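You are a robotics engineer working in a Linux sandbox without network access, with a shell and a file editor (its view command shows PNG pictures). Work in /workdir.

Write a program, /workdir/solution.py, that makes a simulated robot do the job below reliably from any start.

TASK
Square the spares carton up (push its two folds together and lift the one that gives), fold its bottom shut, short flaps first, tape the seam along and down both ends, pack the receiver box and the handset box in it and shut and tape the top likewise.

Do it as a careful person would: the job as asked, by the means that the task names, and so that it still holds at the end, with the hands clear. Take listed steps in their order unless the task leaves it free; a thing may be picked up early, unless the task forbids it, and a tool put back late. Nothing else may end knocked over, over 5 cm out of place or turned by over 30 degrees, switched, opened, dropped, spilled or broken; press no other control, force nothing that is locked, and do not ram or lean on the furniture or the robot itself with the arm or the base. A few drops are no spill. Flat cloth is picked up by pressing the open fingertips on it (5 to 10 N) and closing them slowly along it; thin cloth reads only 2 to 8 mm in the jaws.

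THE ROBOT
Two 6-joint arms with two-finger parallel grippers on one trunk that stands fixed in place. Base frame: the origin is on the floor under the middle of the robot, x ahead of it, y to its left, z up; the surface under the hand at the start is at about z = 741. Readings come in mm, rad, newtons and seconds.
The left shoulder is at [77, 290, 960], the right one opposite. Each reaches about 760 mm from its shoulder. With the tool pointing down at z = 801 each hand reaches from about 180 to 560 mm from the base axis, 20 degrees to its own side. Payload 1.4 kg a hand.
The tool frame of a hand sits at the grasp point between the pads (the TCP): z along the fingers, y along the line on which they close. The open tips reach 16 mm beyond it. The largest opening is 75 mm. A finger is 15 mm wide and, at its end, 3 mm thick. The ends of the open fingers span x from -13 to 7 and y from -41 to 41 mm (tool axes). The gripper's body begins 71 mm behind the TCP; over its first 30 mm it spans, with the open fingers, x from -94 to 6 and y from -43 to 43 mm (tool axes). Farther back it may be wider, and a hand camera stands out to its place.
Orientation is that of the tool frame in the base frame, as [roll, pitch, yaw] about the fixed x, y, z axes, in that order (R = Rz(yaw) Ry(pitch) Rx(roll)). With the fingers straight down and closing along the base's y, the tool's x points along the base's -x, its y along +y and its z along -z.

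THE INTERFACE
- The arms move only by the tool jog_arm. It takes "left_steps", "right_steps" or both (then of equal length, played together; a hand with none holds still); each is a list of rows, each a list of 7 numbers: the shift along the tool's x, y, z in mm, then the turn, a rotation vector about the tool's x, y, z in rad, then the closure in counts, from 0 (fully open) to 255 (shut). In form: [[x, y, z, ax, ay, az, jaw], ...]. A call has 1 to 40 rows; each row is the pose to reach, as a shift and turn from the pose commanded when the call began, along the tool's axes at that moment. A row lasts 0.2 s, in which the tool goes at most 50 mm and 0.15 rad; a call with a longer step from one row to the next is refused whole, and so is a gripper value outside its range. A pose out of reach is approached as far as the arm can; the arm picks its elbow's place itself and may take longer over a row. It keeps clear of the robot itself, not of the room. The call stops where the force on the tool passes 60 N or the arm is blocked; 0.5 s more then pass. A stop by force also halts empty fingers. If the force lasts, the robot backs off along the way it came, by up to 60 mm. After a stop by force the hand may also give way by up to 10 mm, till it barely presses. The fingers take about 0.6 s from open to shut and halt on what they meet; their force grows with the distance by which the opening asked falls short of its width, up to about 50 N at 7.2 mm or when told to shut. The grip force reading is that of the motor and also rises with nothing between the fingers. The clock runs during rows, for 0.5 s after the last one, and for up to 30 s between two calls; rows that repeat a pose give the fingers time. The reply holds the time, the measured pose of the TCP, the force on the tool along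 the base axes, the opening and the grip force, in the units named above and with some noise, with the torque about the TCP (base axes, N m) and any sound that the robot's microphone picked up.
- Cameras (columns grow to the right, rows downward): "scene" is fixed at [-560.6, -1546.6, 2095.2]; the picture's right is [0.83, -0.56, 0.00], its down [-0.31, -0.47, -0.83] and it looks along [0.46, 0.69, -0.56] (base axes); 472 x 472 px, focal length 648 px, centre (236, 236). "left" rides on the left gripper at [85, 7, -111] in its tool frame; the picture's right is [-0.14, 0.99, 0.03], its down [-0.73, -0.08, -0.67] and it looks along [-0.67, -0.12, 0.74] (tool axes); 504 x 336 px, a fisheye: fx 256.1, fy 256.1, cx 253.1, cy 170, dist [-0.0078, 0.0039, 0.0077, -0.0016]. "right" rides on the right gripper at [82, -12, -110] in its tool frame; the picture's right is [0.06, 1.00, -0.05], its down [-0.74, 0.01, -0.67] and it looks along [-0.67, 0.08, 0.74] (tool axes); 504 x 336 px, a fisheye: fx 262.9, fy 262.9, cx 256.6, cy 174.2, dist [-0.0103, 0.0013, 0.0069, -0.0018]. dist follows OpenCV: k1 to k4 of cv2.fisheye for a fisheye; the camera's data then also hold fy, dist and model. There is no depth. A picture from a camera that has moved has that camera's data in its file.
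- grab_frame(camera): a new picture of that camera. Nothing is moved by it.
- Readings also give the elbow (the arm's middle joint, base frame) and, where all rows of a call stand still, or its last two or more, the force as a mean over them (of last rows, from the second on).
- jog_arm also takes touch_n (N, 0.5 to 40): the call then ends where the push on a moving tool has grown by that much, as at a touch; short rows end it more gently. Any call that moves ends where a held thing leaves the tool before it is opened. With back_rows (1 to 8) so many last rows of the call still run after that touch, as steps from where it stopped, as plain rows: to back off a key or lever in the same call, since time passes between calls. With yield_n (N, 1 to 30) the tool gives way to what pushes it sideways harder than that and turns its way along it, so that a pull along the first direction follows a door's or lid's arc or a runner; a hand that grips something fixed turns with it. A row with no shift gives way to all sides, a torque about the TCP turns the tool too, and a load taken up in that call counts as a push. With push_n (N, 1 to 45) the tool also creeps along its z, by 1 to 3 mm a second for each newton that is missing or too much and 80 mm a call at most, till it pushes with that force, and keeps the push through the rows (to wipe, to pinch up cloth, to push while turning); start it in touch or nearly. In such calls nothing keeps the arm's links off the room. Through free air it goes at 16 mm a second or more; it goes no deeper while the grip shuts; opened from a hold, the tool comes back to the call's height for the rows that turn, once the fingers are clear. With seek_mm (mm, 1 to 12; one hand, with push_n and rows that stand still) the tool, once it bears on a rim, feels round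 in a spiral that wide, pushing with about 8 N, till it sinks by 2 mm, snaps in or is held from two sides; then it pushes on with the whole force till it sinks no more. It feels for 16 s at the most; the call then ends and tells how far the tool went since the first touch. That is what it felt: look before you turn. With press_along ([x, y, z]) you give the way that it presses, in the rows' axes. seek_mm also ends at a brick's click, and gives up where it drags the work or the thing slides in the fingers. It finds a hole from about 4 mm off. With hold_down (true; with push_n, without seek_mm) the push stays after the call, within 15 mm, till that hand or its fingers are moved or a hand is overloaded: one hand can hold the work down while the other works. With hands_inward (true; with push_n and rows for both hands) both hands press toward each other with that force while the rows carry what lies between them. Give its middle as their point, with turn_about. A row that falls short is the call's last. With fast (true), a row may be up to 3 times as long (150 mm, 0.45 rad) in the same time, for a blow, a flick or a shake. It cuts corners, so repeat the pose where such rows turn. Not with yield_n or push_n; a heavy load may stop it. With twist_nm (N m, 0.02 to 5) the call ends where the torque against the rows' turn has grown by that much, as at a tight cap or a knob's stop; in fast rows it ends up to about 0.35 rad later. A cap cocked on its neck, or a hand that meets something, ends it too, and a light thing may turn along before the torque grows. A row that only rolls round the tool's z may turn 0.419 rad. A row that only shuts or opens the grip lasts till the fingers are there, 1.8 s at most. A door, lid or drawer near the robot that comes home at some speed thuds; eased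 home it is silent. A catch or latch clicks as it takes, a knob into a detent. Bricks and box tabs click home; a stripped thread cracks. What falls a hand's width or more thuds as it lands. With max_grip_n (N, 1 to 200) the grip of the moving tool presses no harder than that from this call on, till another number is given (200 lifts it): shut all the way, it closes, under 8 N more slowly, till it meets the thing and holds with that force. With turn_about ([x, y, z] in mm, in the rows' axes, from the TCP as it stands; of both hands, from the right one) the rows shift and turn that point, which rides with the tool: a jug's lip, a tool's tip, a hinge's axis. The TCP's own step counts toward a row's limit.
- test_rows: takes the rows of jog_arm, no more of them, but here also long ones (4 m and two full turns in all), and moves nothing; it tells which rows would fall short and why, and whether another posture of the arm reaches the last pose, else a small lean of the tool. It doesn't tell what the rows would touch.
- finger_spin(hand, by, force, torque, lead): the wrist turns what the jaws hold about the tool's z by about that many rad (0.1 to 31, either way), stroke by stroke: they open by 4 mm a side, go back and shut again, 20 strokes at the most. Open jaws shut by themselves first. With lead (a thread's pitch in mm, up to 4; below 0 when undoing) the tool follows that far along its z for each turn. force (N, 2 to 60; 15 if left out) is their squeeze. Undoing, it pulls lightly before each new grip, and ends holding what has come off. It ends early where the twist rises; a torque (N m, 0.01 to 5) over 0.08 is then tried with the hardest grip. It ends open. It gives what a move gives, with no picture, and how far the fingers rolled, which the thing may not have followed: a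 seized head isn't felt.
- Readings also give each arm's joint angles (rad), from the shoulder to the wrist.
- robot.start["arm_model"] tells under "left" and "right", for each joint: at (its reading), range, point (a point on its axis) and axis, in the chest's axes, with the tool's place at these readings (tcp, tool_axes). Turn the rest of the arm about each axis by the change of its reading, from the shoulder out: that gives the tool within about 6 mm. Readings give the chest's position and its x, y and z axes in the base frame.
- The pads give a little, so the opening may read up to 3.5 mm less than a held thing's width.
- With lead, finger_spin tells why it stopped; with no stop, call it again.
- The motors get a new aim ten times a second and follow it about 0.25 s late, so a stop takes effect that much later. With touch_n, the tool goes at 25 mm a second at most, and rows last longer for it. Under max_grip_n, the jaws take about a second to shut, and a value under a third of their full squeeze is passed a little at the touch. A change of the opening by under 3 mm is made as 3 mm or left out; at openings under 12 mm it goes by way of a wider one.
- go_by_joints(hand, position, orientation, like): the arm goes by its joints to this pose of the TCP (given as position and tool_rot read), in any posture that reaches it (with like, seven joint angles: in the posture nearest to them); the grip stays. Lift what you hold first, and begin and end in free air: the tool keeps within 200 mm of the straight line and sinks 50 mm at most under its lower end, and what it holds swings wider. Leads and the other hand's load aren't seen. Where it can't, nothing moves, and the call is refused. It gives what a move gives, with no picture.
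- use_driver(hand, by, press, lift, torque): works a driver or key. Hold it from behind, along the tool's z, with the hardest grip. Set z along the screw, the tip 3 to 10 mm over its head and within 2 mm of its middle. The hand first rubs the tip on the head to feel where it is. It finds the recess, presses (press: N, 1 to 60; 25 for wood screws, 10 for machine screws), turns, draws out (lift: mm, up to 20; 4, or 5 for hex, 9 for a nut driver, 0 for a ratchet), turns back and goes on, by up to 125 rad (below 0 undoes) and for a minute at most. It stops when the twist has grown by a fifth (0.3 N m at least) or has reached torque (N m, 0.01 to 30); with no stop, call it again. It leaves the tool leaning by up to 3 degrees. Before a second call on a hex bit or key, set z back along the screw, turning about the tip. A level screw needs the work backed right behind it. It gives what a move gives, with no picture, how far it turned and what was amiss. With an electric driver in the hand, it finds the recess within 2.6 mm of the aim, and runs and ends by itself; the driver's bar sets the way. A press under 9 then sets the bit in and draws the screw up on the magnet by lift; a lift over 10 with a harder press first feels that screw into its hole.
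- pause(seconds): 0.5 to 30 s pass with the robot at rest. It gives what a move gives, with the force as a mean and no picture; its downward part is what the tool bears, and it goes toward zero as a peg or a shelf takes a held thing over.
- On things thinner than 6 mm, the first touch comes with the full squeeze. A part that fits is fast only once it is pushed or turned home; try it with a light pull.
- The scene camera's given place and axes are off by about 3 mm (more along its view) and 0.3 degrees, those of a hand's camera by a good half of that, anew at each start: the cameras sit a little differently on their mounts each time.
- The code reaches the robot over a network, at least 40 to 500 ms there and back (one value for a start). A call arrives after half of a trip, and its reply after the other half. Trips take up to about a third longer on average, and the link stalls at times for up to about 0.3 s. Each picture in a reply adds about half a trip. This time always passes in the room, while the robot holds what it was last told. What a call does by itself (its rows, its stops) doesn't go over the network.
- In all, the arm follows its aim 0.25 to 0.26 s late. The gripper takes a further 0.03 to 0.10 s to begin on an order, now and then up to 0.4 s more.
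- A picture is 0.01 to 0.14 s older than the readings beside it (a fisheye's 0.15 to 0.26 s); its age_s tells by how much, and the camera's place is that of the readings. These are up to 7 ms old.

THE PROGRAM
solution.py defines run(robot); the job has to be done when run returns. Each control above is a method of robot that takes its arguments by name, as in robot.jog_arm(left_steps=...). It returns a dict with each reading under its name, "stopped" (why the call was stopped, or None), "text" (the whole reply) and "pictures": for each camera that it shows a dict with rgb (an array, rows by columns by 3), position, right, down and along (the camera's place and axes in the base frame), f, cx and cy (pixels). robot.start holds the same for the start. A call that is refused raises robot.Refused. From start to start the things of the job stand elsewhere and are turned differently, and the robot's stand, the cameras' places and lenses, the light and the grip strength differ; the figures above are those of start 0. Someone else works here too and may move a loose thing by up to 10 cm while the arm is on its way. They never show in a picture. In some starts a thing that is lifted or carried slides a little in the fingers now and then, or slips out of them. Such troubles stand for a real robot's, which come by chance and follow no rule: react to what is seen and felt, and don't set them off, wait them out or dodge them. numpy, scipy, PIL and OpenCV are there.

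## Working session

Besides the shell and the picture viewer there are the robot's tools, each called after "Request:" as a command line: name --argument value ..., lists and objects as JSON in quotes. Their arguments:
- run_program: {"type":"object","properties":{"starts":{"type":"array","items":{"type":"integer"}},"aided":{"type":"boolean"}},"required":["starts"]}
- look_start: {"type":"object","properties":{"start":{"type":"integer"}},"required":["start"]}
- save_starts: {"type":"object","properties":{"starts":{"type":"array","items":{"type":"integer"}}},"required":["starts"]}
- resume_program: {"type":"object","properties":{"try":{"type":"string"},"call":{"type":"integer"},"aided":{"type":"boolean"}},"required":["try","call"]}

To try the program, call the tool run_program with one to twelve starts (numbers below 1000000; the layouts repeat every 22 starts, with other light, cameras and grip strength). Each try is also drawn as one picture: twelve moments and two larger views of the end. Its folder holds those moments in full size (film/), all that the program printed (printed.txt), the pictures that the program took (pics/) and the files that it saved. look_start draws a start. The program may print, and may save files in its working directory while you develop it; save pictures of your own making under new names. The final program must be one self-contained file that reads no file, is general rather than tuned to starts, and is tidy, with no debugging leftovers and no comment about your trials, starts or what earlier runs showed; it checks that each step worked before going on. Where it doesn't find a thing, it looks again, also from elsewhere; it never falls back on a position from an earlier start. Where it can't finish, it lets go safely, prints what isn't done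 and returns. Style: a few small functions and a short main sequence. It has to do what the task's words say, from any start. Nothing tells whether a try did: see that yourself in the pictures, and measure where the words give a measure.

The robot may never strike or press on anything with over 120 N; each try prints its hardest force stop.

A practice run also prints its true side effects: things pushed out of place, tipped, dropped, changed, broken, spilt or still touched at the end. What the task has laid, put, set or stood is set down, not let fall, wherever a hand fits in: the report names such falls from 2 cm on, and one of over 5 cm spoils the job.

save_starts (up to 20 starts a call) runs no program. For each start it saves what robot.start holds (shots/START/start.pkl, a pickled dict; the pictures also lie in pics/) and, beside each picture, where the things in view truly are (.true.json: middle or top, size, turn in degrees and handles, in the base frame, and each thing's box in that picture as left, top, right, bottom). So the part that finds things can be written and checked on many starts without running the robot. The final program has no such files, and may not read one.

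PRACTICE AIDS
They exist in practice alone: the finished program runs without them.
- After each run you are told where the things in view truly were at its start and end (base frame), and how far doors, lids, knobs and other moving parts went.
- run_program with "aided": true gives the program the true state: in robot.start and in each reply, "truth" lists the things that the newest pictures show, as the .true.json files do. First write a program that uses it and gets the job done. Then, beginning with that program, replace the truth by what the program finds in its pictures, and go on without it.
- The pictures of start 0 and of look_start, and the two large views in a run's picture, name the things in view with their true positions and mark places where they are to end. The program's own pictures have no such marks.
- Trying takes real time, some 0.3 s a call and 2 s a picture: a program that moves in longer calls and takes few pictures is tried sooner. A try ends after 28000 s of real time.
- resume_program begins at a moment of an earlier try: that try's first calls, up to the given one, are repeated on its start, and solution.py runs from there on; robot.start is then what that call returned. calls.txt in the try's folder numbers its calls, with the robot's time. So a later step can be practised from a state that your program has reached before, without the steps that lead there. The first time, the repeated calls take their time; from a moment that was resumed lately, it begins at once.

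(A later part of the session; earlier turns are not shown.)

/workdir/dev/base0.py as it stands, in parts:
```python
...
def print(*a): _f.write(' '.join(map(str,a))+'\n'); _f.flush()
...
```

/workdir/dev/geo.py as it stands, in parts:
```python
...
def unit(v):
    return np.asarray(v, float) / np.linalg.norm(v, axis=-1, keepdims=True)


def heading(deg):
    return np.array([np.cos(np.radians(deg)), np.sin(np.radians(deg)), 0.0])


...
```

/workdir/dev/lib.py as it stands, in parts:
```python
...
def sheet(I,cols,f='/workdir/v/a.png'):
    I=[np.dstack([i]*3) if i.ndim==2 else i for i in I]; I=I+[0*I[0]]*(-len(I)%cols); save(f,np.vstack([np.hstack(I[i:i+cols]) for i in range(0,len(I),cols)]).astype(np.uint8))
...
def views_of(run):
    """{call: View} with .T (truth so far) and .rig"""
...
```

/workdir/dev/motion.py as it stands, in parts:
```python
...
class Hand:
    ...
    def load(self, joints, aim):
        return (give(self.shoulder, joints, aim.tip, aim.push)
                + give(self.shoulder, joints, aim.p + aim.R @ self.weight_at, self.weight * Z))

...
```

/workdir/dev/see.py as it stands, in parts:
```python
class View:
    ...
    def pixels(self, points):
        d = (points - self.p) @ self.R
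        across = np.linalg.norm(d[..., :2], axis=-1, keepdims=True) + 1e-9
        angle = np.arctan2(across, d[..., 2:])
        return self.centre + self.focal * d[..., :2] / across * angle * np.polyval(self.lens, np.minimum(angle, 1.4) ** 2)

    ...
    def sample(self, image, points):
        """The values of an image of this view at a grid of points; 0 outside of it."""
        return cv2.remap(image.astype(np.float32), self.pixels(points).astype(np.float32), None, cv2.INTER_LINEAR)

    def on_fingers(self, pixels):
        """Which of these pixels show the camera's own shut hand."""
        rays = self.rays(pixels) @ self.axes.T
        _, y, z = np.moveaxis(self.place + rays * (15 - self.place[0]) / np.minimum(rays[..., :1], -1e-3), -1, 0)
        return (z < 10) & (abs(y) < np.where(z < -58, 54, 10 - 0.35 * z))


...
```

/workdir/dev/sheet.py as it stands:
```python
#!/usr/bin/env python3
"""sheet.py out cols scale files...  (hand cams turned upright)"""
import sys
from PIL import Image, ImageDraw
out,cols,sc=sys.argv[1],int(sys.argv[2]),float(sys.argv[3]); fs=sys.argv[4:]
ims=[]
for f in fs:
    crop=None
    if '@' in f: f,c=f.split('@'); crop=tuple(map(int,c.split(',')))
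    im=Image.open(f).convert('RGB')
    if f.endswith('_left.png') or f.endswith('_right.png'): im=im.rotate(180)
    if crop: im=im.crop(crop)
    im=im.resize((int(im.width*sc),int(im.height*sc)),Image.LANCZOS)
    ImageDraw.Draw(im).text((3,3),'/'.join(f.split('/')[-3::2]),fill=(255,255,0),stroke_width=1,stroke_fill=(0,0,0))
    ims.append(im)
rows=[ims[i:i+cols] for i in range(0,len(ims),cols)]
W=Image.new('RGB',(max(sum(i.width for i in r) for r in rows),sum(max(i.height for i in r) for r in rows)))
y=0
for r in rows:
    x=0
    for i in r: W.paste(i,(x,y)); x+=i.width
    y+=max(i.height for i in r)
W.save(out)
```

```bash
cd /workdir; cat dev/dev.py dev/lib.py dev/build.py dev/dry.py dev/go.sh dev/last.sh dev/m.py
```

```text
# ---------------- dev only ----------------
import pickle, base64, builtins, traceback
np.set_printoptions(precision=1, suppress=True, linewidth=250)
_f = open('log.txt', 'w')
def log(*a): _f.write(' '.join(map(str, a)) + '\n'); _f.flush()
def _short(n): return n.replace('spares carton', 'c').replace(' flap', '').replace(' bottom', 'B').replace(' top', 'T').replace(' wall','W').replace('c ','').replace('front','f').replace('back','b').replace('left','l').replace('right','r')
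class Spy:
    def __init__(s, robot, n=0):
        s.r, s.n, s.start, s.Refused, s.rig = robot, n, robot.start, robot.Refused, None
        s.T = {t['name']: t for t in robot.start.get('truth', [])}; s.states = {}; s.rec = []
    def __getattr__(s, name):
        def call(**kw):
            r = getattr(s.r, name)(**kw); s.n += 1
            s.T.update({t['name']: t for t in r.get('truth', [])})
            s.rec.append((s.n, name, {k: v for k, v in r.items() if k != 'pictures'}, {c: {k: v for k, v in p.items() if k != 'rgb'} for c, p in r.get('pictures', {}).items()}))
            o = [f'#{s.n} {name[:4]}', kw.get('camera', r.get('time', ''))]
            if s.rig is not None:
                if 'left_position' in r:
                    s.rig.state = r
                    for h in (s.rig.left, s.rig.right):
                        if h.side + '_steps' in kw:
                            a = h.now(); o += [h.side[0].upper(), h.aim.tip.round(), 'e', a.tip - h.aim.tip, np.degrees(rotvec(a.R @ h.aim.R.T)).round(), 'w%.0f' % h.width(), 'f', h.felt()]
                s.snap()
            ex = ' | '.join(l for l in r['text'].split('\n') if not l.startswith(('time:', 'left_', 'right_', 'chest ', 'right joints allow', 'left joints allow', 'taken')))
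            if ex: o += ['TEXT', ex]
            log(*o)
            t = sorted(f"{_short(t['name'])}={t['now']:.0f}" for t in r.get('truth', []) if 'now' in t and abs(t['now']) > 2 and 'back wall' not in t['name'])
            t += [f"{t['name'][:3]}{[int(x) for x in t['centre']]}y{t.get('yaw',0):.0f}t{t.get('tilt','')}" for t in r.get('truth', []) if t['name'] in SHOW]
            if t and t != s.__dict__.get('_t'): log('        ', *t); s._t = t
            return r
        return call
    def snap(s):
        rig = s.rig; robot, state = rig.robot, rig.state
        rig.dbg = None
        rig.robot, rig.state = None, {k: v for k, v in state.items() if k not in ('pictures', 'truth', 'text')}
        s.states[s.n] = _dumps(rig); rig.robot, rig.state = robot, state
SHOW = ['spares carton']
import io
class _P(pickle.Pickler):
    def persistent_id(s, o):
        return o.__name__ if isinstance(o, type) and globals().get(o.__name__) is o and o.__module__ == __name__ else None
class _U(pickle.Unpickler):
    def persistent_load(s, n): return globals()[n]
def _dumps(o):
    b = io.BytesIO(); _P(b).dump(o); return b.getvalue()
def keep(name, o): open(name + '.pk', 'wb').write(_dumps(o))
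def run(robot):
    spy = Spy(robot, RESUME_N)
    try:
        if RESUME:
            rig = _U(io.BytesIO(base64.b64decode(RESUME))).load(); rig.robot = spy
        else:
            rig = Rig(spy)
        spy.rig = rig
        main(rig)
    except Exception:
        log(traceback.format_exc()); builtins.print(traceback.format_exc()[-600:])
    if spy.rig is not None: spy.snap()
    pickle.dump(spy.states, open('states.pkl', 'wb')); pickle.dump(spy.rec, open('rec.pkl', 'wb'))
"""all parts as one module, for offline tests"""
import os,sys,pickle,glob,time
for _p in open('/workdir/dev/PARTS').read().split(): exec(compile(open('/workdir/dev/'+_p).read(),'/workdir/dev/'+_p,'exec'))
np.set_printoptions(precision=1,suppress=True,linewidth=220)
def save(f,rgb): cv2.imwrite(f,np.ascontiguousarray(rgb[...,::-1]))
def sheet(I,cols,f='/workdir/v/a.png'):
    I=[np.dstack([i]*3) if i.ndim==2 else i for i in I]; I=I+[0*I[0]]*(-len(I)%cols); save(f,np.vstack([np.hstack(I[i:i+cols]) for i in range(0,len(I),cols)]).astype(np.uint8))
class _U(pickle.Unpickler):
    def persistent_load(s, n): return globals()[n]
def kept(f): return _U(open(glob.glob(f if f[0]=='/' else '/workdir/runs/'+f)[0],'rb')).load()
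import io
def rundir(run): return sorted(glob.glob(f'/workdir/runs/{run}*'))[0]
def rig_at(run,n,_c={}):
    d=rundir(run)
    if d not in _c: _c[d]=pickle.load(open(d+'/states.pkl','rb'))
    return _U(io.BytesIO(_c[d][n])).load()
def views_of(run):
    """{call: View} with .T (truth so far) and .rig"""
    d=rundir(run); out={}; T={}; files={s:[f for f in sorted(glob.glob(f'{d}/pics/*_{s}.png'),key=lambda f:int(f.split('/')[-1].split('_')[0]))] for s in('left','right')}
    rec=pickle.load(open(d+'/rec.pkl','rb'))
    for s in files: k=sum(s in p for *_,p in rec); files[s]=files[s][len(files[s])-k:]
    for n,name,r,p in rec:
        T={**T,**{t['name']:t for t in r.get('truth',[])}}
        for s in files:
            if s in p:
                p[s]['rgb']=cv2.imread(files[s].pop(0))[...,::-1].copy(); rig=rig_at(run,n)
                rig.robot=type('F',(),dict(grab_frame=lambda self,camera:dict(pictures=p)))(); v=out[n]=View(getattr(rig,s)); v.T=T; rig.robot=None; v.rig=rig
    return out
#!/usr/bin/env python3
"""build.py main.py [try call]"""
import sys,pickle,base64,glob,os
os.chdir('/workdir/dev')
parts=[p for p in open('PARTS').read().split()]
src=''.join(open(p).read() for p in parts)+open('dev.py').read()
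if len(sys.argv)>2:
    d=glob.glob(f'../runs/{sys.argv[2]}*')[0]; n=int(sys.argv[3])
    st=pickle.load(open(d+'/states.pkl','rb'))[n]
    src+=f'RESUME_N={n}\nRESUME={base64.b64encode(st)!r}\n'
else: src+='RESUME_N=0\nRESUME=None\n'
src+=open(sys.argv[1]).read()
compile(src,'solution.py','exec'); open('../solution.py','w').write(src)
"""dry.py [run call]: run solution.py on a fake robot to catch unreachable poses"""
import sys,pickle,glob,os,numpy as np
sys.path.insert(0,'/workdir/dev'); os.makedirs('/tmp/dry',exist_ok=True); os.chdir('/tmp/dry')
T={}; last=None
if len(sys.argv)<3:
    from cam import start,truth
    last=start(18); T=truth(18)
else:
  d=glob.glob(f'/workdir/runs/{sys.argv[1]}*')[0]; n=int(sys.argv[2])
  for k,name,r,p in pickle.load(open(d+'/rec.pkl','rb')):
    if k<=n:
        T.update({t['name']:t for t in r.get('truth',[])})
        if 'left_position' in r: last=r
for a in sys.argv[3:]: exec(a)
last=dict(last,truth=list(T.values()),text='',stopped=None)
last["pictures"]=__import__("cam").start(18)["pictures"]
class Fake:
    start=last; Refused=RuntimeError
    def __getattr__(s,n): return lambda **k:last
g={'__name__':'sol'}; exec(compile(open('/workdir/solution.py').read(),'/workdir/solution.py','exec'),g); g["calibrate"]=lambda *a:None; g["run"](Fake())
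#!/bin/bash
# go.sh run call [dry tweaks]: build dev/m.py for a resume; spoil solution.py if the dry run fails
cd /workdir; python3 dev/build.py m.py $1 $2 || echo "fail (" > solution.py
O=$(python3 dev/dry.py "$@" 2>&1); if [ -n "$O" ]; then grep -E "line .* in|Trouble|Error" /tmp/dry/log.txt | tail -n 7; echo "$O" | tail -n 1; cp solution.py /tmp/dry/solution.py; echo "fail (" > solution.py; fi
#!/bin/bash
# last.sh nlog npics cols scale : tail of the newest run's log, sheet of its last pictures
cd /workdir; R=$(ls -d runs/* | tail -1); date; echo $R; tail -n ${1:-30} $R/log.txt | cut -c1-220 | sed 's/\. / /g; s/\.\]/]/g; s/  */ /g; s/\[ /[/g'
[ "${2:-0}" -gt 0 ] && dev/sheet.py v/a.png ${3:-3} ${4:-1} $(ls $R/pics/*.png | tail -n $2); true
POSES= [[-2, 0, -7, 62, -29, 23], [-1, 23, 10, 60, -38, 6], [2, 8, 19, 48, -35, -10], [16, 6, -4, 62, -59, -34], [7, -6, 22, 51, -40, -57], [8, -7, 21, 54, -54, -84], [34, -14, 27, 61, -63, -94], [18, -3, 50, 24, -58, -66], [11, -10, 51, 17, -55, -72], [-8, -26, 44, 11, -38, -57], [-10, -33, 53, 23, -34, -69], [-30, -34, 30, 29, -17, -53], [-25, -22, 31, 33, -31, -40], [-15, -11, 48, 10, -50, -16], [8, 12, 44, 19, -43, -5], [-13, -7, 46, 7, -27, 6], [-22, -30, 48, 16, -7, 20], [-18, -34, 31, 50, 8, 11], [-20, -24, 49, 24, 22, 55], [1, -26, 36, 27, -15, 56], [17, -30, 17, 52, -24, 77], [19, -20, 30, 41, -36, 94], [31, -24, 23, 48, -36, 101], [2, -22, 35, 19, -45, 94], [34, 1, 42, 17, -40, 72], [24, 16, 34, -1, -60, 60], [11, 22, 30, -11, -51, 46], [-10, 25, 3, 36, -9, 60], [1, 4, 5, 61, -45, 53], [6, -10, 6, 72, -55, 38], [17, -21, 21, 73, -49, 50], [4, 34, -15, 45, -52, 3], [-14, 38, -24, 68, -32, 21], [-13, 12, -18, 65, -46, -35], [12, 37, -21, 77, -60, -82], [12, 24, -35, 69, -43, -104], [-8, 33, -15, 23, -49, -84], [1, 29, 10, -4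, -63, -58], [-1, 19, 23, 7, -47, -88], [12, 6, 44, 1, -63, -37], [-10, 21, 60, -56, -49, -45], [-24, 14, 48, -38, -4, -30], [-33, 8, 53, -24, 10, -30], [-4, 36, -21, 50, -37, 101]]
def main(rig):
    views=survey(rig)
    for q in POSES:
        rig.swing({h:posture(h,q) for h in rig.hands},rest=2); views+=[View(h) for h in rig.hands]
    keep('survey',(views,rig.robot.T,None)); out=[]
    rig.swing({h:posture(h,SURVEY[0]) for h in rig.hands})
    for h,spots in((rig.left,((350,200,0,0),(350,200,-90,50),(600,200,0,30),(450,70,-30,20),(650,60,-30,45))),(rig.right,((290,-460,0,0),(290,-460,60,40),(650,-480,0,30),(550,-750,-40,35),(330,-110,30,10)))):
        for x,y,a,b in spots:
            g=h.eased(tip_at(np.array([x,y,744.]),pointing(a,b))); rig.swing({h:h.eased(g.shifted(110*Z))}); rig.move({h:[g.shifted(15*Z),g.shifted(-8*Z,push=-3*Z)]},rest=2)
            out.append((h.side,h.joints_now()-h.zero)); rig.move({h:h.eased(g.shifted(110*Z))})
        rig.swing({h:posture(h,SURVEY[0])})
    keep('touch',out)
```

```bash
cd /workdir; cat dev/x1.py dev/gun0.py dev/m_long.py dev/m_tumble.py; cat dev/t3.py
```

```text
def upright(hand,point,across):
    options=[tool_axes(-Z,s*across) for s in(1,-1)]
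    return max(options,key=lambda R:hand.joints(Aim(point,R,0))[1]-abs(hand.joints(Aim(point,R,0))[0][5])/10)
def park(rig,name,to):
    L=rig.left; t=rig.robot.T[name]; c=np.array(t['centre']); c[2]=rig.table+28
    g=Aim(c,upright(L,c,heading(t['yaw']+90)),75)
    rig.swing({L:g.shifted(70*Z)}); rig.move({L:g}); rig.move({L:g.but(width=t['size'][1]-4)},rest=3)
    rig.move({L:L.aim.shifted(70*Z)})
    p=np.r_[to,c[2]]; d=Aim(p,upright(L,p,Y),L.aim.width)
    rig.swing({L:d.shifted(70*Z)}); rig.move({L:d}); rig.move({L:d.but(width=75)},rest=2); rig.move({L:L.aim.shifted(100*Z)})
def carton(rig):
    c=rig.robot.T['spares carton']; return np.r_[c['centre'][:2],rig.table],c['yaw']
def drag(rig,to,yaw):
    L,Rh=rig.left,rig.right; o,a=carton(rig)
    def on(o,a,f): return {L:tip_at(o-60*heading(a)+6*Z,pointing(a+90,10),50,-f*Z),Rh:tip_at(o+110*heading(a)+6*Z,pointing(a+90,10),50,-f*Z)}
    rig.swing({h:x.shifted(50*Z) for h,x in on(o,a,0).items()})
    rig.move(on(o,a,0)); rig.move(on(o,a,3))
    rig.move(on(np.r_[to,rig.table],yaw,3),60)
    rig.move({h:h.aim.shifted(60*Z,push=0*Z) for h in (L,Rh)})
def square(rig):
    L,Rh=rig.left,rig.right; o,a=carton(rig); u=heading(a); look=lambda c='scene':rig.robot.grab_frame(camera=c)
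    stop=tip_at(o-120*u,pointing(a,50,-90),0); push=tip_at(o+265*u,pointing(a,-8),50,at=(7,0,16))
    rig.swing({L:stop.shifted(60*Z),Rh:push.shifted(60*Z)})
    rig.move({L:stop.but(push=-2*Z),Rh:push.but(push=-2*Z)})
    rig.move({L:stop.shifted(22*u,push=-4*Z),Rh:push.shifted(-25*u,push=-1*Z)},50)
    rig.move({L:L.aim.but(push=-10*Z+12*u),Rh:Rh.aim.but(push=-12*u)},50)
    def fold(deg,tilt,f,r=140,down=8):
        t=np.radians(deg); return tip_at(o+u*(102+r*np.cos(t))+Z*(r*np.sin(t)-down),pointing(a,tilt),50,f,(7,0,16))
    rig.move({Rh:fold(15,-8,-12*u)},30)
    rig.move({Rh:fold(30,-8,-6*u,down=12),L:L.aim.but(push=-6*Z+6*u)},40)
    look()
    rig.move({Rh:fold(50,-8,-3*u,down=16),L:L.aim.but(push=-5*Z+3*u)},40)
    rig.move({Rh:[fold(70,-8,-2*u,down=20),fold(90,-8,-2*u,down=20)]},40)
    rig.move({Rh:[fold(105,-5,-2*u-1*Z,120,0),fold(120,0,-2*u-3*Z,120,0)]},40)
    look()
    rig.move({L:stop.shifted(-90*u+15*Z)},60)
    for d in (130,140,150):
        rig.move({Rh:fold(d,0,-3*Z,120,-4)},40)
    look()
    rig.move({Rh:[fold(d,-5,0*Z,120,-4) for d in(135,120,105,90)]},50)
    rig.move({Rh:Rh.aim.shifted(60*u+20*Z)},50)
    look()
def clampR(side,a,phi,beta):
    s=1 if side=='left' else -1
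    return turn(Z,a+90)@turn(Y,phi)@tool_axes(-s*Y,s*X)@turn(Y,-beta)
def clamp(rig,c,a,phi,gap,f,beta=28,w=50):
    return {h:tip_at(c-s*(102+gap)*heading(a),clampR(h.side,a,phi,beta),w,s*f*heading(a)) for h,s in((rig.left,1),(rig.right,-1))}
def standup(rig,to,a1,hd=-52):
    L=rig.left; o,a0=carton(rig); R0=pointing(hd,90,90); g=np.array([-84,0,71.]); o1=np.r_[to,rig.table]
    def at(t,z,w=0):
        k=max(0,t-10)/80; M=turn(Z,a0+k*(a1-a0)+90)@turn(Y,t); return Aim(o+k*(o1-o)+z*Z+M@g,M@R0,w)
    first=at(10,72,50).but(p=at(0,72).p)
    rig.swing({L:first.shifted(-75*heading(a0+90-20)+60*Z)})
    rig.move({L:[first.shifted(-75*heading(a0+90-20)),first]})
    rig.robot.grab_frame(camera='scene')
    rig.move({L:first.but(width=0)},rest=4)
    for t,z in((15,115),(30,140),(60,155),(90,140)): rig.move({L:at(t,z)})
    rig.robot.grab_frame(camera='scene')
    rig.move({L:at(90,120)},40)
    rig.move({L:at(90,120,50)},rest=3)
    rig.move({L:L.aim.shifted(70*Z+50*Y)})
def gunR(d,n):
    d=heading(d); n=np.radians(n); gx=-Z*np.cos(n)+d*np.sin(n); gz=np.cross(Z,d); return np.c_[gx,np.cross(gz,gx),gz]
GR=np.array([-192,34,-3.]); GG=pointing(180,-5)
def gun(p,d,n,f=(0,0,0)): return tip_at(p,gunR(d,n)@GG,0,f,GG.T@-GR)
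def true_roller(rig):
    t=rig.robot.T['blue tape gun']; c=np.array(t['centre']); h=np.array(t['handles'][0])-c
    G=rig.right.now().R@GG.T; a=unit(G@[-94,-17,0]); G=spin(np.cross(a,unit(h)))@G
    return c+G@[142,-51,0]
def main(rig):
    L,Rh=rig.left,rig.right; look=lambda c='scene':rig.robot.grab_frame(camera=c)
    look(); c=np.array([449,-19,904.]); a=-90; u=heading(a); v=heading(a+90)
    def at(h,deg,pitch,r=50,gap=0,f=0):
        t=np.radians(deg); s=1 if h is L else -1
        i=s*u; along=Z*np.cos(t)+i*np.sin(t); out=Z*np.sin(t)-i*np.cos(t)
        return h.eased(tip_at(c-102*i+r*along+(4+gap)*out,pointing(bearing(i),pitch),50,-f*out),2)
    c[:2]=453,-24
    def lo(deg,r=56,gap=0,f=0,up=0):
        t=np.radians(deg); o={}
        for h,s in((L,1),(Rh,-1)):
            i=-s*v; along=Z*np.cos(t)+i*np.sin(t); out=Z*np.sin(t)-i*np.cos(t)
            o[h]=h.eased(tip_at(c+(4+up)*Z-72*i+r*along+(5+gap)*out+np.interp(deg,[10,40],[14,0])*s*u,turn(u,8 if s>0 else 0)@pointing(bearing(s*u),52),0,-f*(out+0.2*np.cos(t)*along)),4)
        return o
    for d in (45,60,75,88): rig.move(lo(d,r=50,f=7),60,rest=2)
    rig.move(lo(88,r=50,f=9),60,rest=38)
    look()
    for d in (70,40): rig.move(lo(d),40,rest=2)
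    rig.move({h:h.eased(h.aim.shifted(50*Z-60*s*u)) for h,s in((L,1),(Rh,-1))})
    look()
def pivot(rig,c,a,gap,f,roll,w=0):
    L,Rh=rig.left,rig.right; u=heading(a)
    return {L:tip_at(c-(104+gap)*u,pointing(a+8,74,-roll-90),w,f*u),Rh:tip_at(c+(104+gap)*u,pointing(a+172,74,roll+90),w,-f*u)}
def main(rig):
    L,Rh=rig.left,rig.right; look=lambda c='scene':rig.robot.grab_frame(camera=c)
    Rh.offset=0*Z
    t=dict(centre=[500,-620,764],yaw=61); M=turn(Z,t['yaw']); roller=np.array(t['centre'])+M@[142,-51,0]
    g=Rh.eased(tip_at(roller,M@GG,0,at=GG.T@-GR).but(at=(0,0,0)),2)
    rig.swing({Rh:Rh.eased(g.shifted(100*Z))}); rig.move({Rh:g}); Rh.weight=0; rig.move({Rh:g.but(width=60)},rest=3); rig.move({Rh:Rh.eased(Rh.aim.shifted(100*Z))})
    c=np.array([430,-19,735.]); a=-77; v=heading(a+90)
    rig.move({L:L.aim.shifted(150*Y)})
    P=c-52*v+118*Z
    rig.swing(pivot(rig,P,a,50,0,-45)); look()
    rig.move(pivot(rig,P,a,0,0,-45),50); rig.move(pivot(rig,P,a,0,6,-45),50)
    for k in (.25,.5,.75,1):
        rig.move(pivot(rig,P+k*52*v+min(1,2*k)*75*Z,a-13*k,0,6,-45+90*k),60)
        if k in(.5,1): look()
    a=-90; v=X
    P=c+(72+52)*Z
    rig.move(pivot(rig,P,a,0,6,45),50);rig.move(pivot(rig,P,a,0,0,45),50);rig.move(pivot(rig,P,a,30,0,45),50); look()
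from tapek import *
import re
for pitch,off in((74,8),(65,8),(65,20),(58,10)):
  for roll in(0,-45,-60,-90,-120,-135,90):
    o=[]
    for z in(813,960):
        R=pointing(-90+off,pitch,roll); p=np.array([420,104,z])-R@[0,0,16]; A,room=arm('left',p,R,0); low=A[A[:,2]<790]
        o+=[inverse(SHOULDER['left'],p,R)[0].round(),round(A[:,2].min()-z),*([low.min(0)[:2].round(),low.max(0)[:2].round()] if len(low) else [])]
    print(pitch,off,roll,*o)
import glob,pickle
G={}
for d in glob.glob('../runs/*'):
    try:
        for *_,r,p in pickle.load(open(d+'/rec.pkl','rb'))[:60]:
            for t in r.get('truth',[]):
                if 'gun' in t['name']: G.setdefault(int(d.split('start')[1])%22,t)
    except Exception as e: pass
for k in sorted(G): print(k,G[k]['centre'],G[k]['yaw'])
print(G[5])
```

View /workdir/start0/pics/000_scene.png

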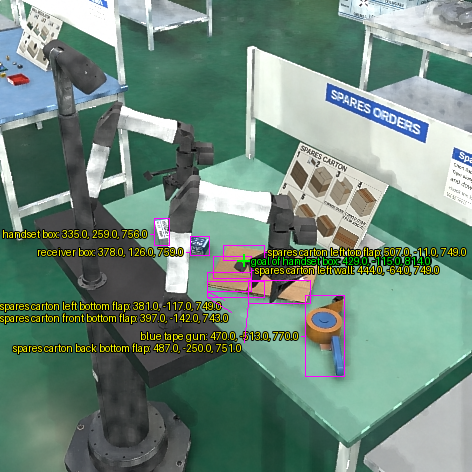

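```bash
cd /workdir; for r in 035 037 038 042 044 045; do d=$(ls -d runs/${r}*); echo "== $d"; ls $d | tr '\n' ' '; f=$(ls $d/*.py | head -1); sed -n '/^RESUME=/,$p' $f | tail -n +2 | sed -n '/^def main/,$p' | cut -c1-260; done
```

```text
== runs/035_start18
calls.txt film film.png log.txt pics printed.txt rec.pkl solution.py states.pkl def main(rig):
    L,Rh=rig.left,rig.right; look=lambda c='scene':rig.robot.grab_frame(camera=c)
    look(); c=np.array([449,-13,904.]); a=-90; u=heading(a)
    def at(deg,r=56,gap=0,f=0):
        t=np.radians(deg); o={}
        for h,s in((L,1),(Rh,-1)):
            i=s*u; along=Z*np.cos(t)+i*np.sin(t); out=Z*np.sin(t)-i*np.cos(t)
            o[h]=tip_at(c-102*i+r*along+(3+gap)*out,pointing(bearing(i),np.interp(deg,[0,15,80],[74,74,20])),70,-f*out)
        return o
    rig.swing(at(0,gap=40))
    rig.move(at(0,gap=3))
    for d,f in((3,1),(8,3),(15,5),(22,7),(30,8)): rig.move(at(d,f=f),60,rest=2)
    look()
    for d in (40,60,90): rig.move(at(d,f=6),60,rest=2)
    look()
    rig.move(at(90,f=1),60,rest=2)
    for d in (70,50,30,0): rig.move(at(d,f=0),60,rest=2)
    look()
== runs/037_start18
calls.txt film film.png log.txt pics printed.txt rec.pkl solution.py states.pkl def main(rig):
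    L,Rh=rig.left,rig.right; look=lambda c='scene':rig.robot.grab_frame(camera=c)
    look(); c=np.array([449,-13,904.]); a=-90; u=heading(a); v=heading(a+90)
    def at(deg,r=56,gap=0,f=0):
        t=np.radians(deg); o={}
        for h,s in((L,1),(Rh,-1)):
            i=s*u; along=Z*np.cos(t)+i*np.sin(t); out=Z*np.sin(t)-i*np.cos(t)
            o[h]=tip_at(c-102*i+r*along+(4+gap)*out,pointing(bearing(i),np.interp(deg,[0,15,65],[74,74,38])),70,-f*out)
        return o
    for d in (80,100,115): rig.move(at(d,f=4),60,rest=2)
    for d in (80,55): rig.move(at(d,f=0),30,rest=2)
    rig.move({h:h.aim.shifted(70*Z-60*s*u) for h,s in((L,1),(Rh,-1))})
    look()
    def lo(deg,r=52,gap=0,f=0,up=0):
        t=np.radians(deg); o={}
        for h,s in((L,1),(Rh,-1)):
            i=-s*v; along=Z*np.cos(t)+i*np.sin(t); out=Z*np.sin(t)-i*np.cos(t)
            o[h]=tip_at(c+(4+up)*Z-72*i+r*along+(5+gap)*out,turn(u,15)@pointing(bearing(s*u),50),0,-f*out)
        return o
    rig.swing(lo(0,gap=20,up=45)); rig.move(lo(0,gap=20)); rig.move(lo(0,gap=3))
    for d,f in((3,1),(8,3),(15,5),(22,7),(30,7)): rig.move(lo(d,f=f),60,rest=2)
    look()
    for d in (45,60,75,85): rig.move(lo(d,f=6),60,rest=2)
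    look()
    for d in (70,50): rig.move(lo(d),40,rest=2)
    rig.move({h:h.aim.shifted(50*Z-60*s*u) for h,s in((L,1),(Rh,-1))})
    look()
== runs/038_start18
calls.txt film film.png log.txt pics printed.txt rec.pkl solution.py states.pkl def main(rig):
    L,Rh=rig.left,rig.right; look=lambda c='scene':rig.robot.grab_frame(camera=c)
    look(); c=np.array([449,-13,904.]); a=-90; u=heading(a); v=heading(a+90)
    def at(h,deg,pitch,r=50,gap=0,f=0):
        t=np.radians(deg); s=1 if h is L else -1
        i=s*u; along=Z*np.cos(t)+i*np.sin(t); out=Z*np.sin(t)-i*np.cos(t)
        return h.eased(tip_at(c-102*i+r*along+(4+gap)*out,pointing(bearing(i),pitch),50,-f*out),2)
    back=tip_at(c+104*u-30*Z,pointing(90,70),70)


    rig.move({L:at(L,102,60,r=35,f=5)},60)
    for d,p in ((90,10),(120,0),(135,0),(150,0),(165,-3)): rig.move({Rh:at(Rh,d,p,f=4)},60,rest=2)
    look()
    rig.move({Rh:[at(Rh,120,0),at(Rh,90,10),at(Rh,50,20)]},40,rest=2)
== runs/042_start18
calls.txt film film.png log.txt pics printed.txt rec.pkl solution.py states.pkl def main(rig):
    L,Rh=rig.left,rig.right; look=lambda c='scene':rig.robot.grab_frame(camera=c)
    look(); c=np.array([451,-16,904.]); a=-90; u=heading(a); v=heading(a+90)
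    def at(h,deg,pitch,r=50,gap=0,f=0):
        t=np.radians(deg); s=1 if h is L else -1
        i=s*u; along=Z*np.cos(t)+i*np.sin(t); out=Z*np.sin(t)-i*np.cos(t)
        return h.eased(tip_at(c-102*i+r*along+(4+gap)*out,pointing(bearing(i),pitch),50,-f*out),2)
    rig.move({L:at(L,50,30),Rh:at(Rh,70,60,r=40)})
    for n in (2,50,200):
        rig.move({L:[at(L,90,10,f=2),at(L,110,3,f=3),at(L,128,0,f=3)],Rh:[at(Rh,d,60,r=40,f=f) for d,f in((85,0),(98,1),(112,3))]},60,rest=n)
        log('RES',n,rig.robot.T['spares carton left bottom flap']['now'],L.felt())
        rig.move({L:[at(L,110,3),at(L,90,10),at(L,60,20)],Rh:[at(Rh,d,60,r=40) for d in(98,85,70)]},60,rest=2)
        log('RES',n,rig.robot.T['spares carton left bottom flap']['now'])
    rig.move({h:h.eased(h.aim.shifted(70*Z-40*s*u,push=0*Z)) for h,s in((L,1),(Rh,-1))})
== runs/044_start18
calls.txt film film.png log.txt pics printed.txt rec.pkl solution.py states.pkl def main(rig):
    L,Rh=rig.left,rig.right; look=lambda c='scene':rig.robot.grab_frame(camera=c)
    look(); c=np.array([449,-19,904.]); a=-90; u=heading(a); v=heading(a+90)
    def at(h,deg,pitch,r=50,gap=0,f=0):
        t=np.radians(deg); s=1 if h is L else -1
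        i=s*u; along=Z*np.cos(t)+i*np.sin(t); out=Z*np.sin(t)-i*np.cos(t)
        return h.eased(tip_at(c-102*i+r*along+(4+gap)*out,pointing(bearing(i),pitch),50,-f*out),2)
    look()
    c[:2]=453,-24
    def lo(deg,r=56,gap=0,f=0,up=0):
        t=np.radians(deg); o={}
        for h,s in((L,1),(Rh,-1)):
            i=-s*v; along=Z*np.cos(t)+i*np.sin(t); out=Z*np.sin(t)-i*np.cos(t)
            o[h]=h.eased(tip_at(c+(4+up)*Z-72*i+r*along+(5+gap)*out+np.interp(deg,[10,40],[14,0])*s*u,turn(u,8 if s>0 else 0)@pointing(bearing(s*u),52),0,-f*out),4)
        return o
    for d,f in((30,9),(32,11),(36,13)):
        rig.move(lo(d,f=f),60,rest=2)
        if rig.robot.T['spares carton front bottom flap']['now']>30: break
    else: return
    for d in (45,60,75,88): rig.move(lo(d,f=7),60,rest=2)
    rig.move(lo(88,f=7),60,rest=38)
    look()
    for d in (70,40): rig.move(lo(d),40,rest=2)
    rig.move({h:h.eased(h.aim.shifted(50*Z-60*s*u)) for h,s in((L,1),(Rh,-1))})
    look()
== runs/045_start18
calls.txt film film.png log.txt pics printed.txt rec.pkl solution.py states.pkl def main(rig):
    L,Rh=rig.left,rig.right; look=lambda c='scene':rig.robot.grab_frame(camera=c)
    look(); c=np.array([449,-19,904.]); a=-90; u=heading(a); v=heading(a+90)
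    def at(h,deg,pitch,r=50,gap=0,f=0):
        t=np.radians(deg); s=1 if h is L else -1
        i=s*u; along=Z*np.cos(t)+i*np.sin(t); out=Z*np.sin(t)-i*np.cos(t)
        return h.eased(tip_at(c-102*i+r*along+(4+gap)*out,pointing(bearing(i),pitch),50,-f*out),2)
    c[:2]=453,-24
    def lo(deg,r=56,gap=0,f=0,up=0):
        t=np.radians(deg); o={}
        for h,s in((L,1),(Rh,-1)):
            i=-s*v; along=Z*np.cos(t)+i*np.sin(t); out=Z*np.sin(t)-i*np.cos(t)
            o[h]=h.eased(tip_at(c+(4+up)*Z-72*i+r*along+(5+gap)*out+np.interp(deg,[10,40],[14,0])*s*u,turn(u,8 if s>0 else 0)@pointing(bearing(s*u),52),0,-f*(out+0.2*np.cos(t)*along)),4)
        return o
    for d in (45,60,75,88): rig.move(lo(d,r=50,f=7),60,rest=2)
    rig.move(lo(88,r=50,f=9),60,rest=38)
    look()
    for d in (70,40): rig.move(lo(d),40,rest=2)
    rig.move({h:h.eased(h.aim.shifted(50*Z-60*s*u)) for h,s in((L,1),(Rh,-1))})
    look()
```

```bash
cd /workdir; ls v | head -50; cat > dev/t4.py <<'E'
from lib import *
V=views_of('058_start13'); v=list(V.values())[-1]
for k,t in v.T.items():
    if 'flap' not in k and 'wall' not in k: print(k,{a:b for a,b in t.items() if a!='name'})
E
cd dev; python3 t4.py
```

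```text
a.png
b.png
layouts.png
s0.png
scenes0.png
scenes1.png
scenes2.png
scenes3.pngTraceback (most recent call last):
  File "/workdir/dev/t4.py", line 2, in <module>
    V=views_of('058_start13'); v=list(V.values())[-1]
  File "/workdir/dev/lib.py", line 27, in views_of
    rig.robot=type('F',(),dict(grab_frame=lambda self,camera:dict(pictures=p)))(); v=out[n]=View(getattr(rig,s)); v.T=T; rig.robot=None; v.rig=rig
                                                                                            ~~~~^^^^^^^^^^^^^^^^
  File "/workdir/dev/see.py", line 9, in __init__
    self.side, self.joints, self.rgb = hand.side, hand.joints_now() - hand.zero, picture["rgb"]
                                                  ~~~~~~~~~~~~~~~^^
  File "/workdir/dev/motion.py", line 85, in joints_now
    return self.true_joints(*self.reading())
           ~~~~~~~~~~~~~~~~^^^^^^^^^^^^^^^^^
  File "/workdir/dev/motion.py", line 82, in true_joints
    return joints - self.slack(joints, self.aim.but(p=p, R=R))
                    ~~~~~~~~~~^^^^^^^^^^^^^^^^^^^^^^^^^^^^^^^^
  File "/workdir/dev/motion.py", line 76, in slack
    sag = JOINT_SAG * give(self.shoulder, joints, aim.p + aim.R @ HAND_MIDDLE, Z)
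                           ^^^^^^^^^^^^^
AttributeError: 'Hand' object has no attribute 'shoulder'
```

```bash
cd /workdir; cat > dev/t4.py <<'E'
from lib import *
views,T,rig=pickle.load(open('/tmp/cal_056_start13.pkl','rb'))
for k,t in T.items():
    if 'flap' not in k and 'wall' not in k: print(k,{a:b for a,b in t.items() if a!='name'})
E
cd dev; python3 t4.py; cd ..; ls runs/058_start13/pics | wc -l; dev/sheet.py v/a.png 4 0.7 $(ls runs/058_start13/pics/*.png | sed -n '22,29p')
```

```text
spares carton {'centre': [424.0, -281.0, 746.0], 'size': [200.0, 101.0, 4.0], 'yaw': 25.0, 'tilt': 0, 'foot_top_z': [744.0, 747.0]}
receiver box {'centre': [518.0, -39.0, 761.0], 'size': [109.0, 51.0, 34.0], 'yaw': 68.0, 'tilt': 0, 'foot_top_z': [744.0, 778.0]}
spares carton inside {'top': [442.0, -321.0, 817.0], 'size': [188.0, 128.0], 'yaw': 25.0}
handset box {'centre': [356.0, -39.0, 758.0], 'size': [128.0, 48.0, 29.0], 'yaw': -100.0, 'tilt': 0, 'foot_top_z': [744.0, 772.0]}
blue tape gun {'centre': [443.0, -619.0, 773.0], 'size': [307.0, 125.0, 58.0], 'yaw': 30.0, 'tilt': 0, 'foot_top_z': [744.0, 802.0], 'handles': [[371.0, -680.0, 773.0]]}
carton leaflet {'centre': [831.0, -317.0, 877.0], 'size': [420.0, 193.0, 265.0], 'yaw': -80.0, 'tilt': 0, 'foot_top_z': [744.0, 1009.0]}
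206
```

View /workdir/v/a.png

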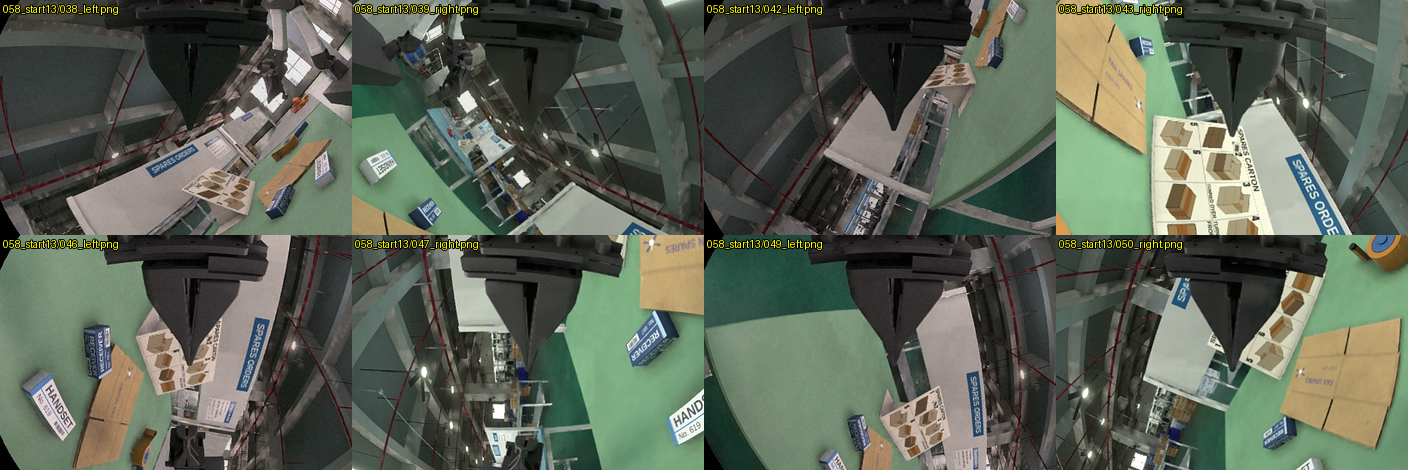

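```bash
cd /workdir; cat > dev/t4.py <<'E'
from lib import *
I=[]
for s in (13,19,2,5):
  views,T,rig=pickle.load(open(f'/tmp/cal_056_start{s}.pkl','rb'))
  t=T['carton leaflet']; c=np.array(t['centre']); u=heading(t['yaw']); v=heading(t['yaw']+90)
  up=unit(265*Z+125*v); o=c-96*v-132*Z
  a,b=np.meshgrid(np.arange(-220,220,0.63),np.arange(310,-10,-0.63))
  P=o+a[...,None]*u+b[...,None]*up
  sc=[]
  for w in views:
    px=w.pixels(P[::20,::20]); ok=(px>0).all(-1)&(px<[504,336]).all(-1)&~w.on_fingers(px)
    sc.append(ok.mean()**2*np.linalg.norm(px[0,0]-px[-1,0])*np.linalg.norm(px[0,0]-px[0,-1]))
  w=views[np.argmax(sc)]; I.append(w.sample(w.rgb,P))
sheet(I,2)
E
cd dev; python3 t4.py
```

```text
Traceback (most recent call last):
  File "/workdir/dev/t4.py", line 5, in <module>
    t=T['carton leaflet']; c=np.array(t['centre']); u=heading(t['yaw']); v=heading(t['yaw']+90)
      ~^^^^^^^^^^^^^^^^^^
KeyError: 'carton leaflet'
```

View /workdir/v/a.png

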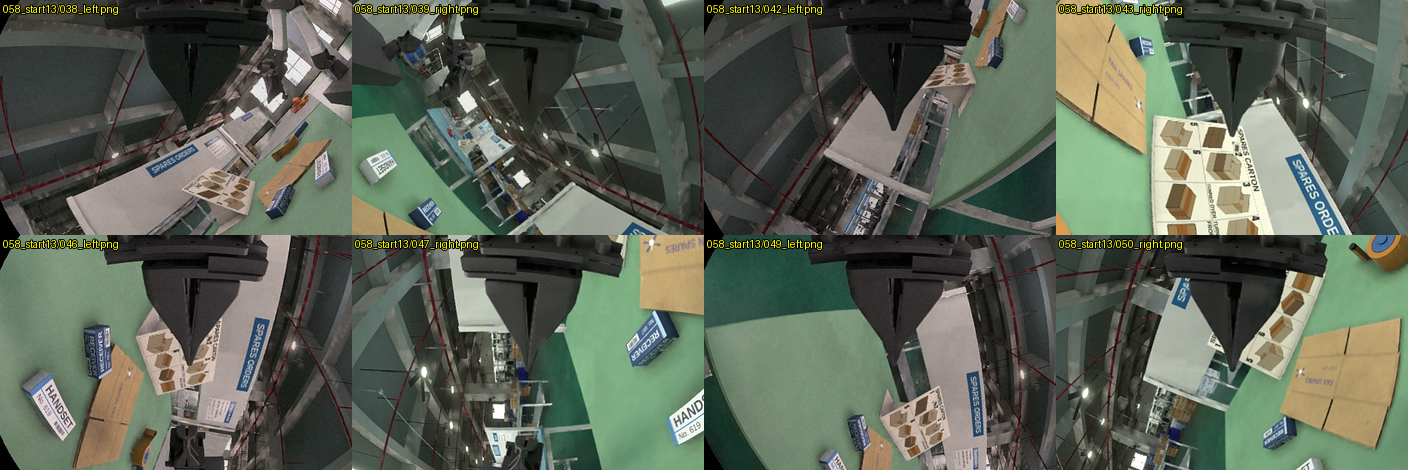

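```bash
cd /workdir; sed -i 's/for s in (13,19,2,5)/for s in (13,)/; s/w=views\[np.argmax(sc)\]; I.append(w.sample(w.rgb,P))/I=[views[k].sample(views[k].rgb,P) for k in np.argsort(sc)[-4:]]/' dev/t4.py; cd dev; python3 t4.py
```

```text
(no output)
```

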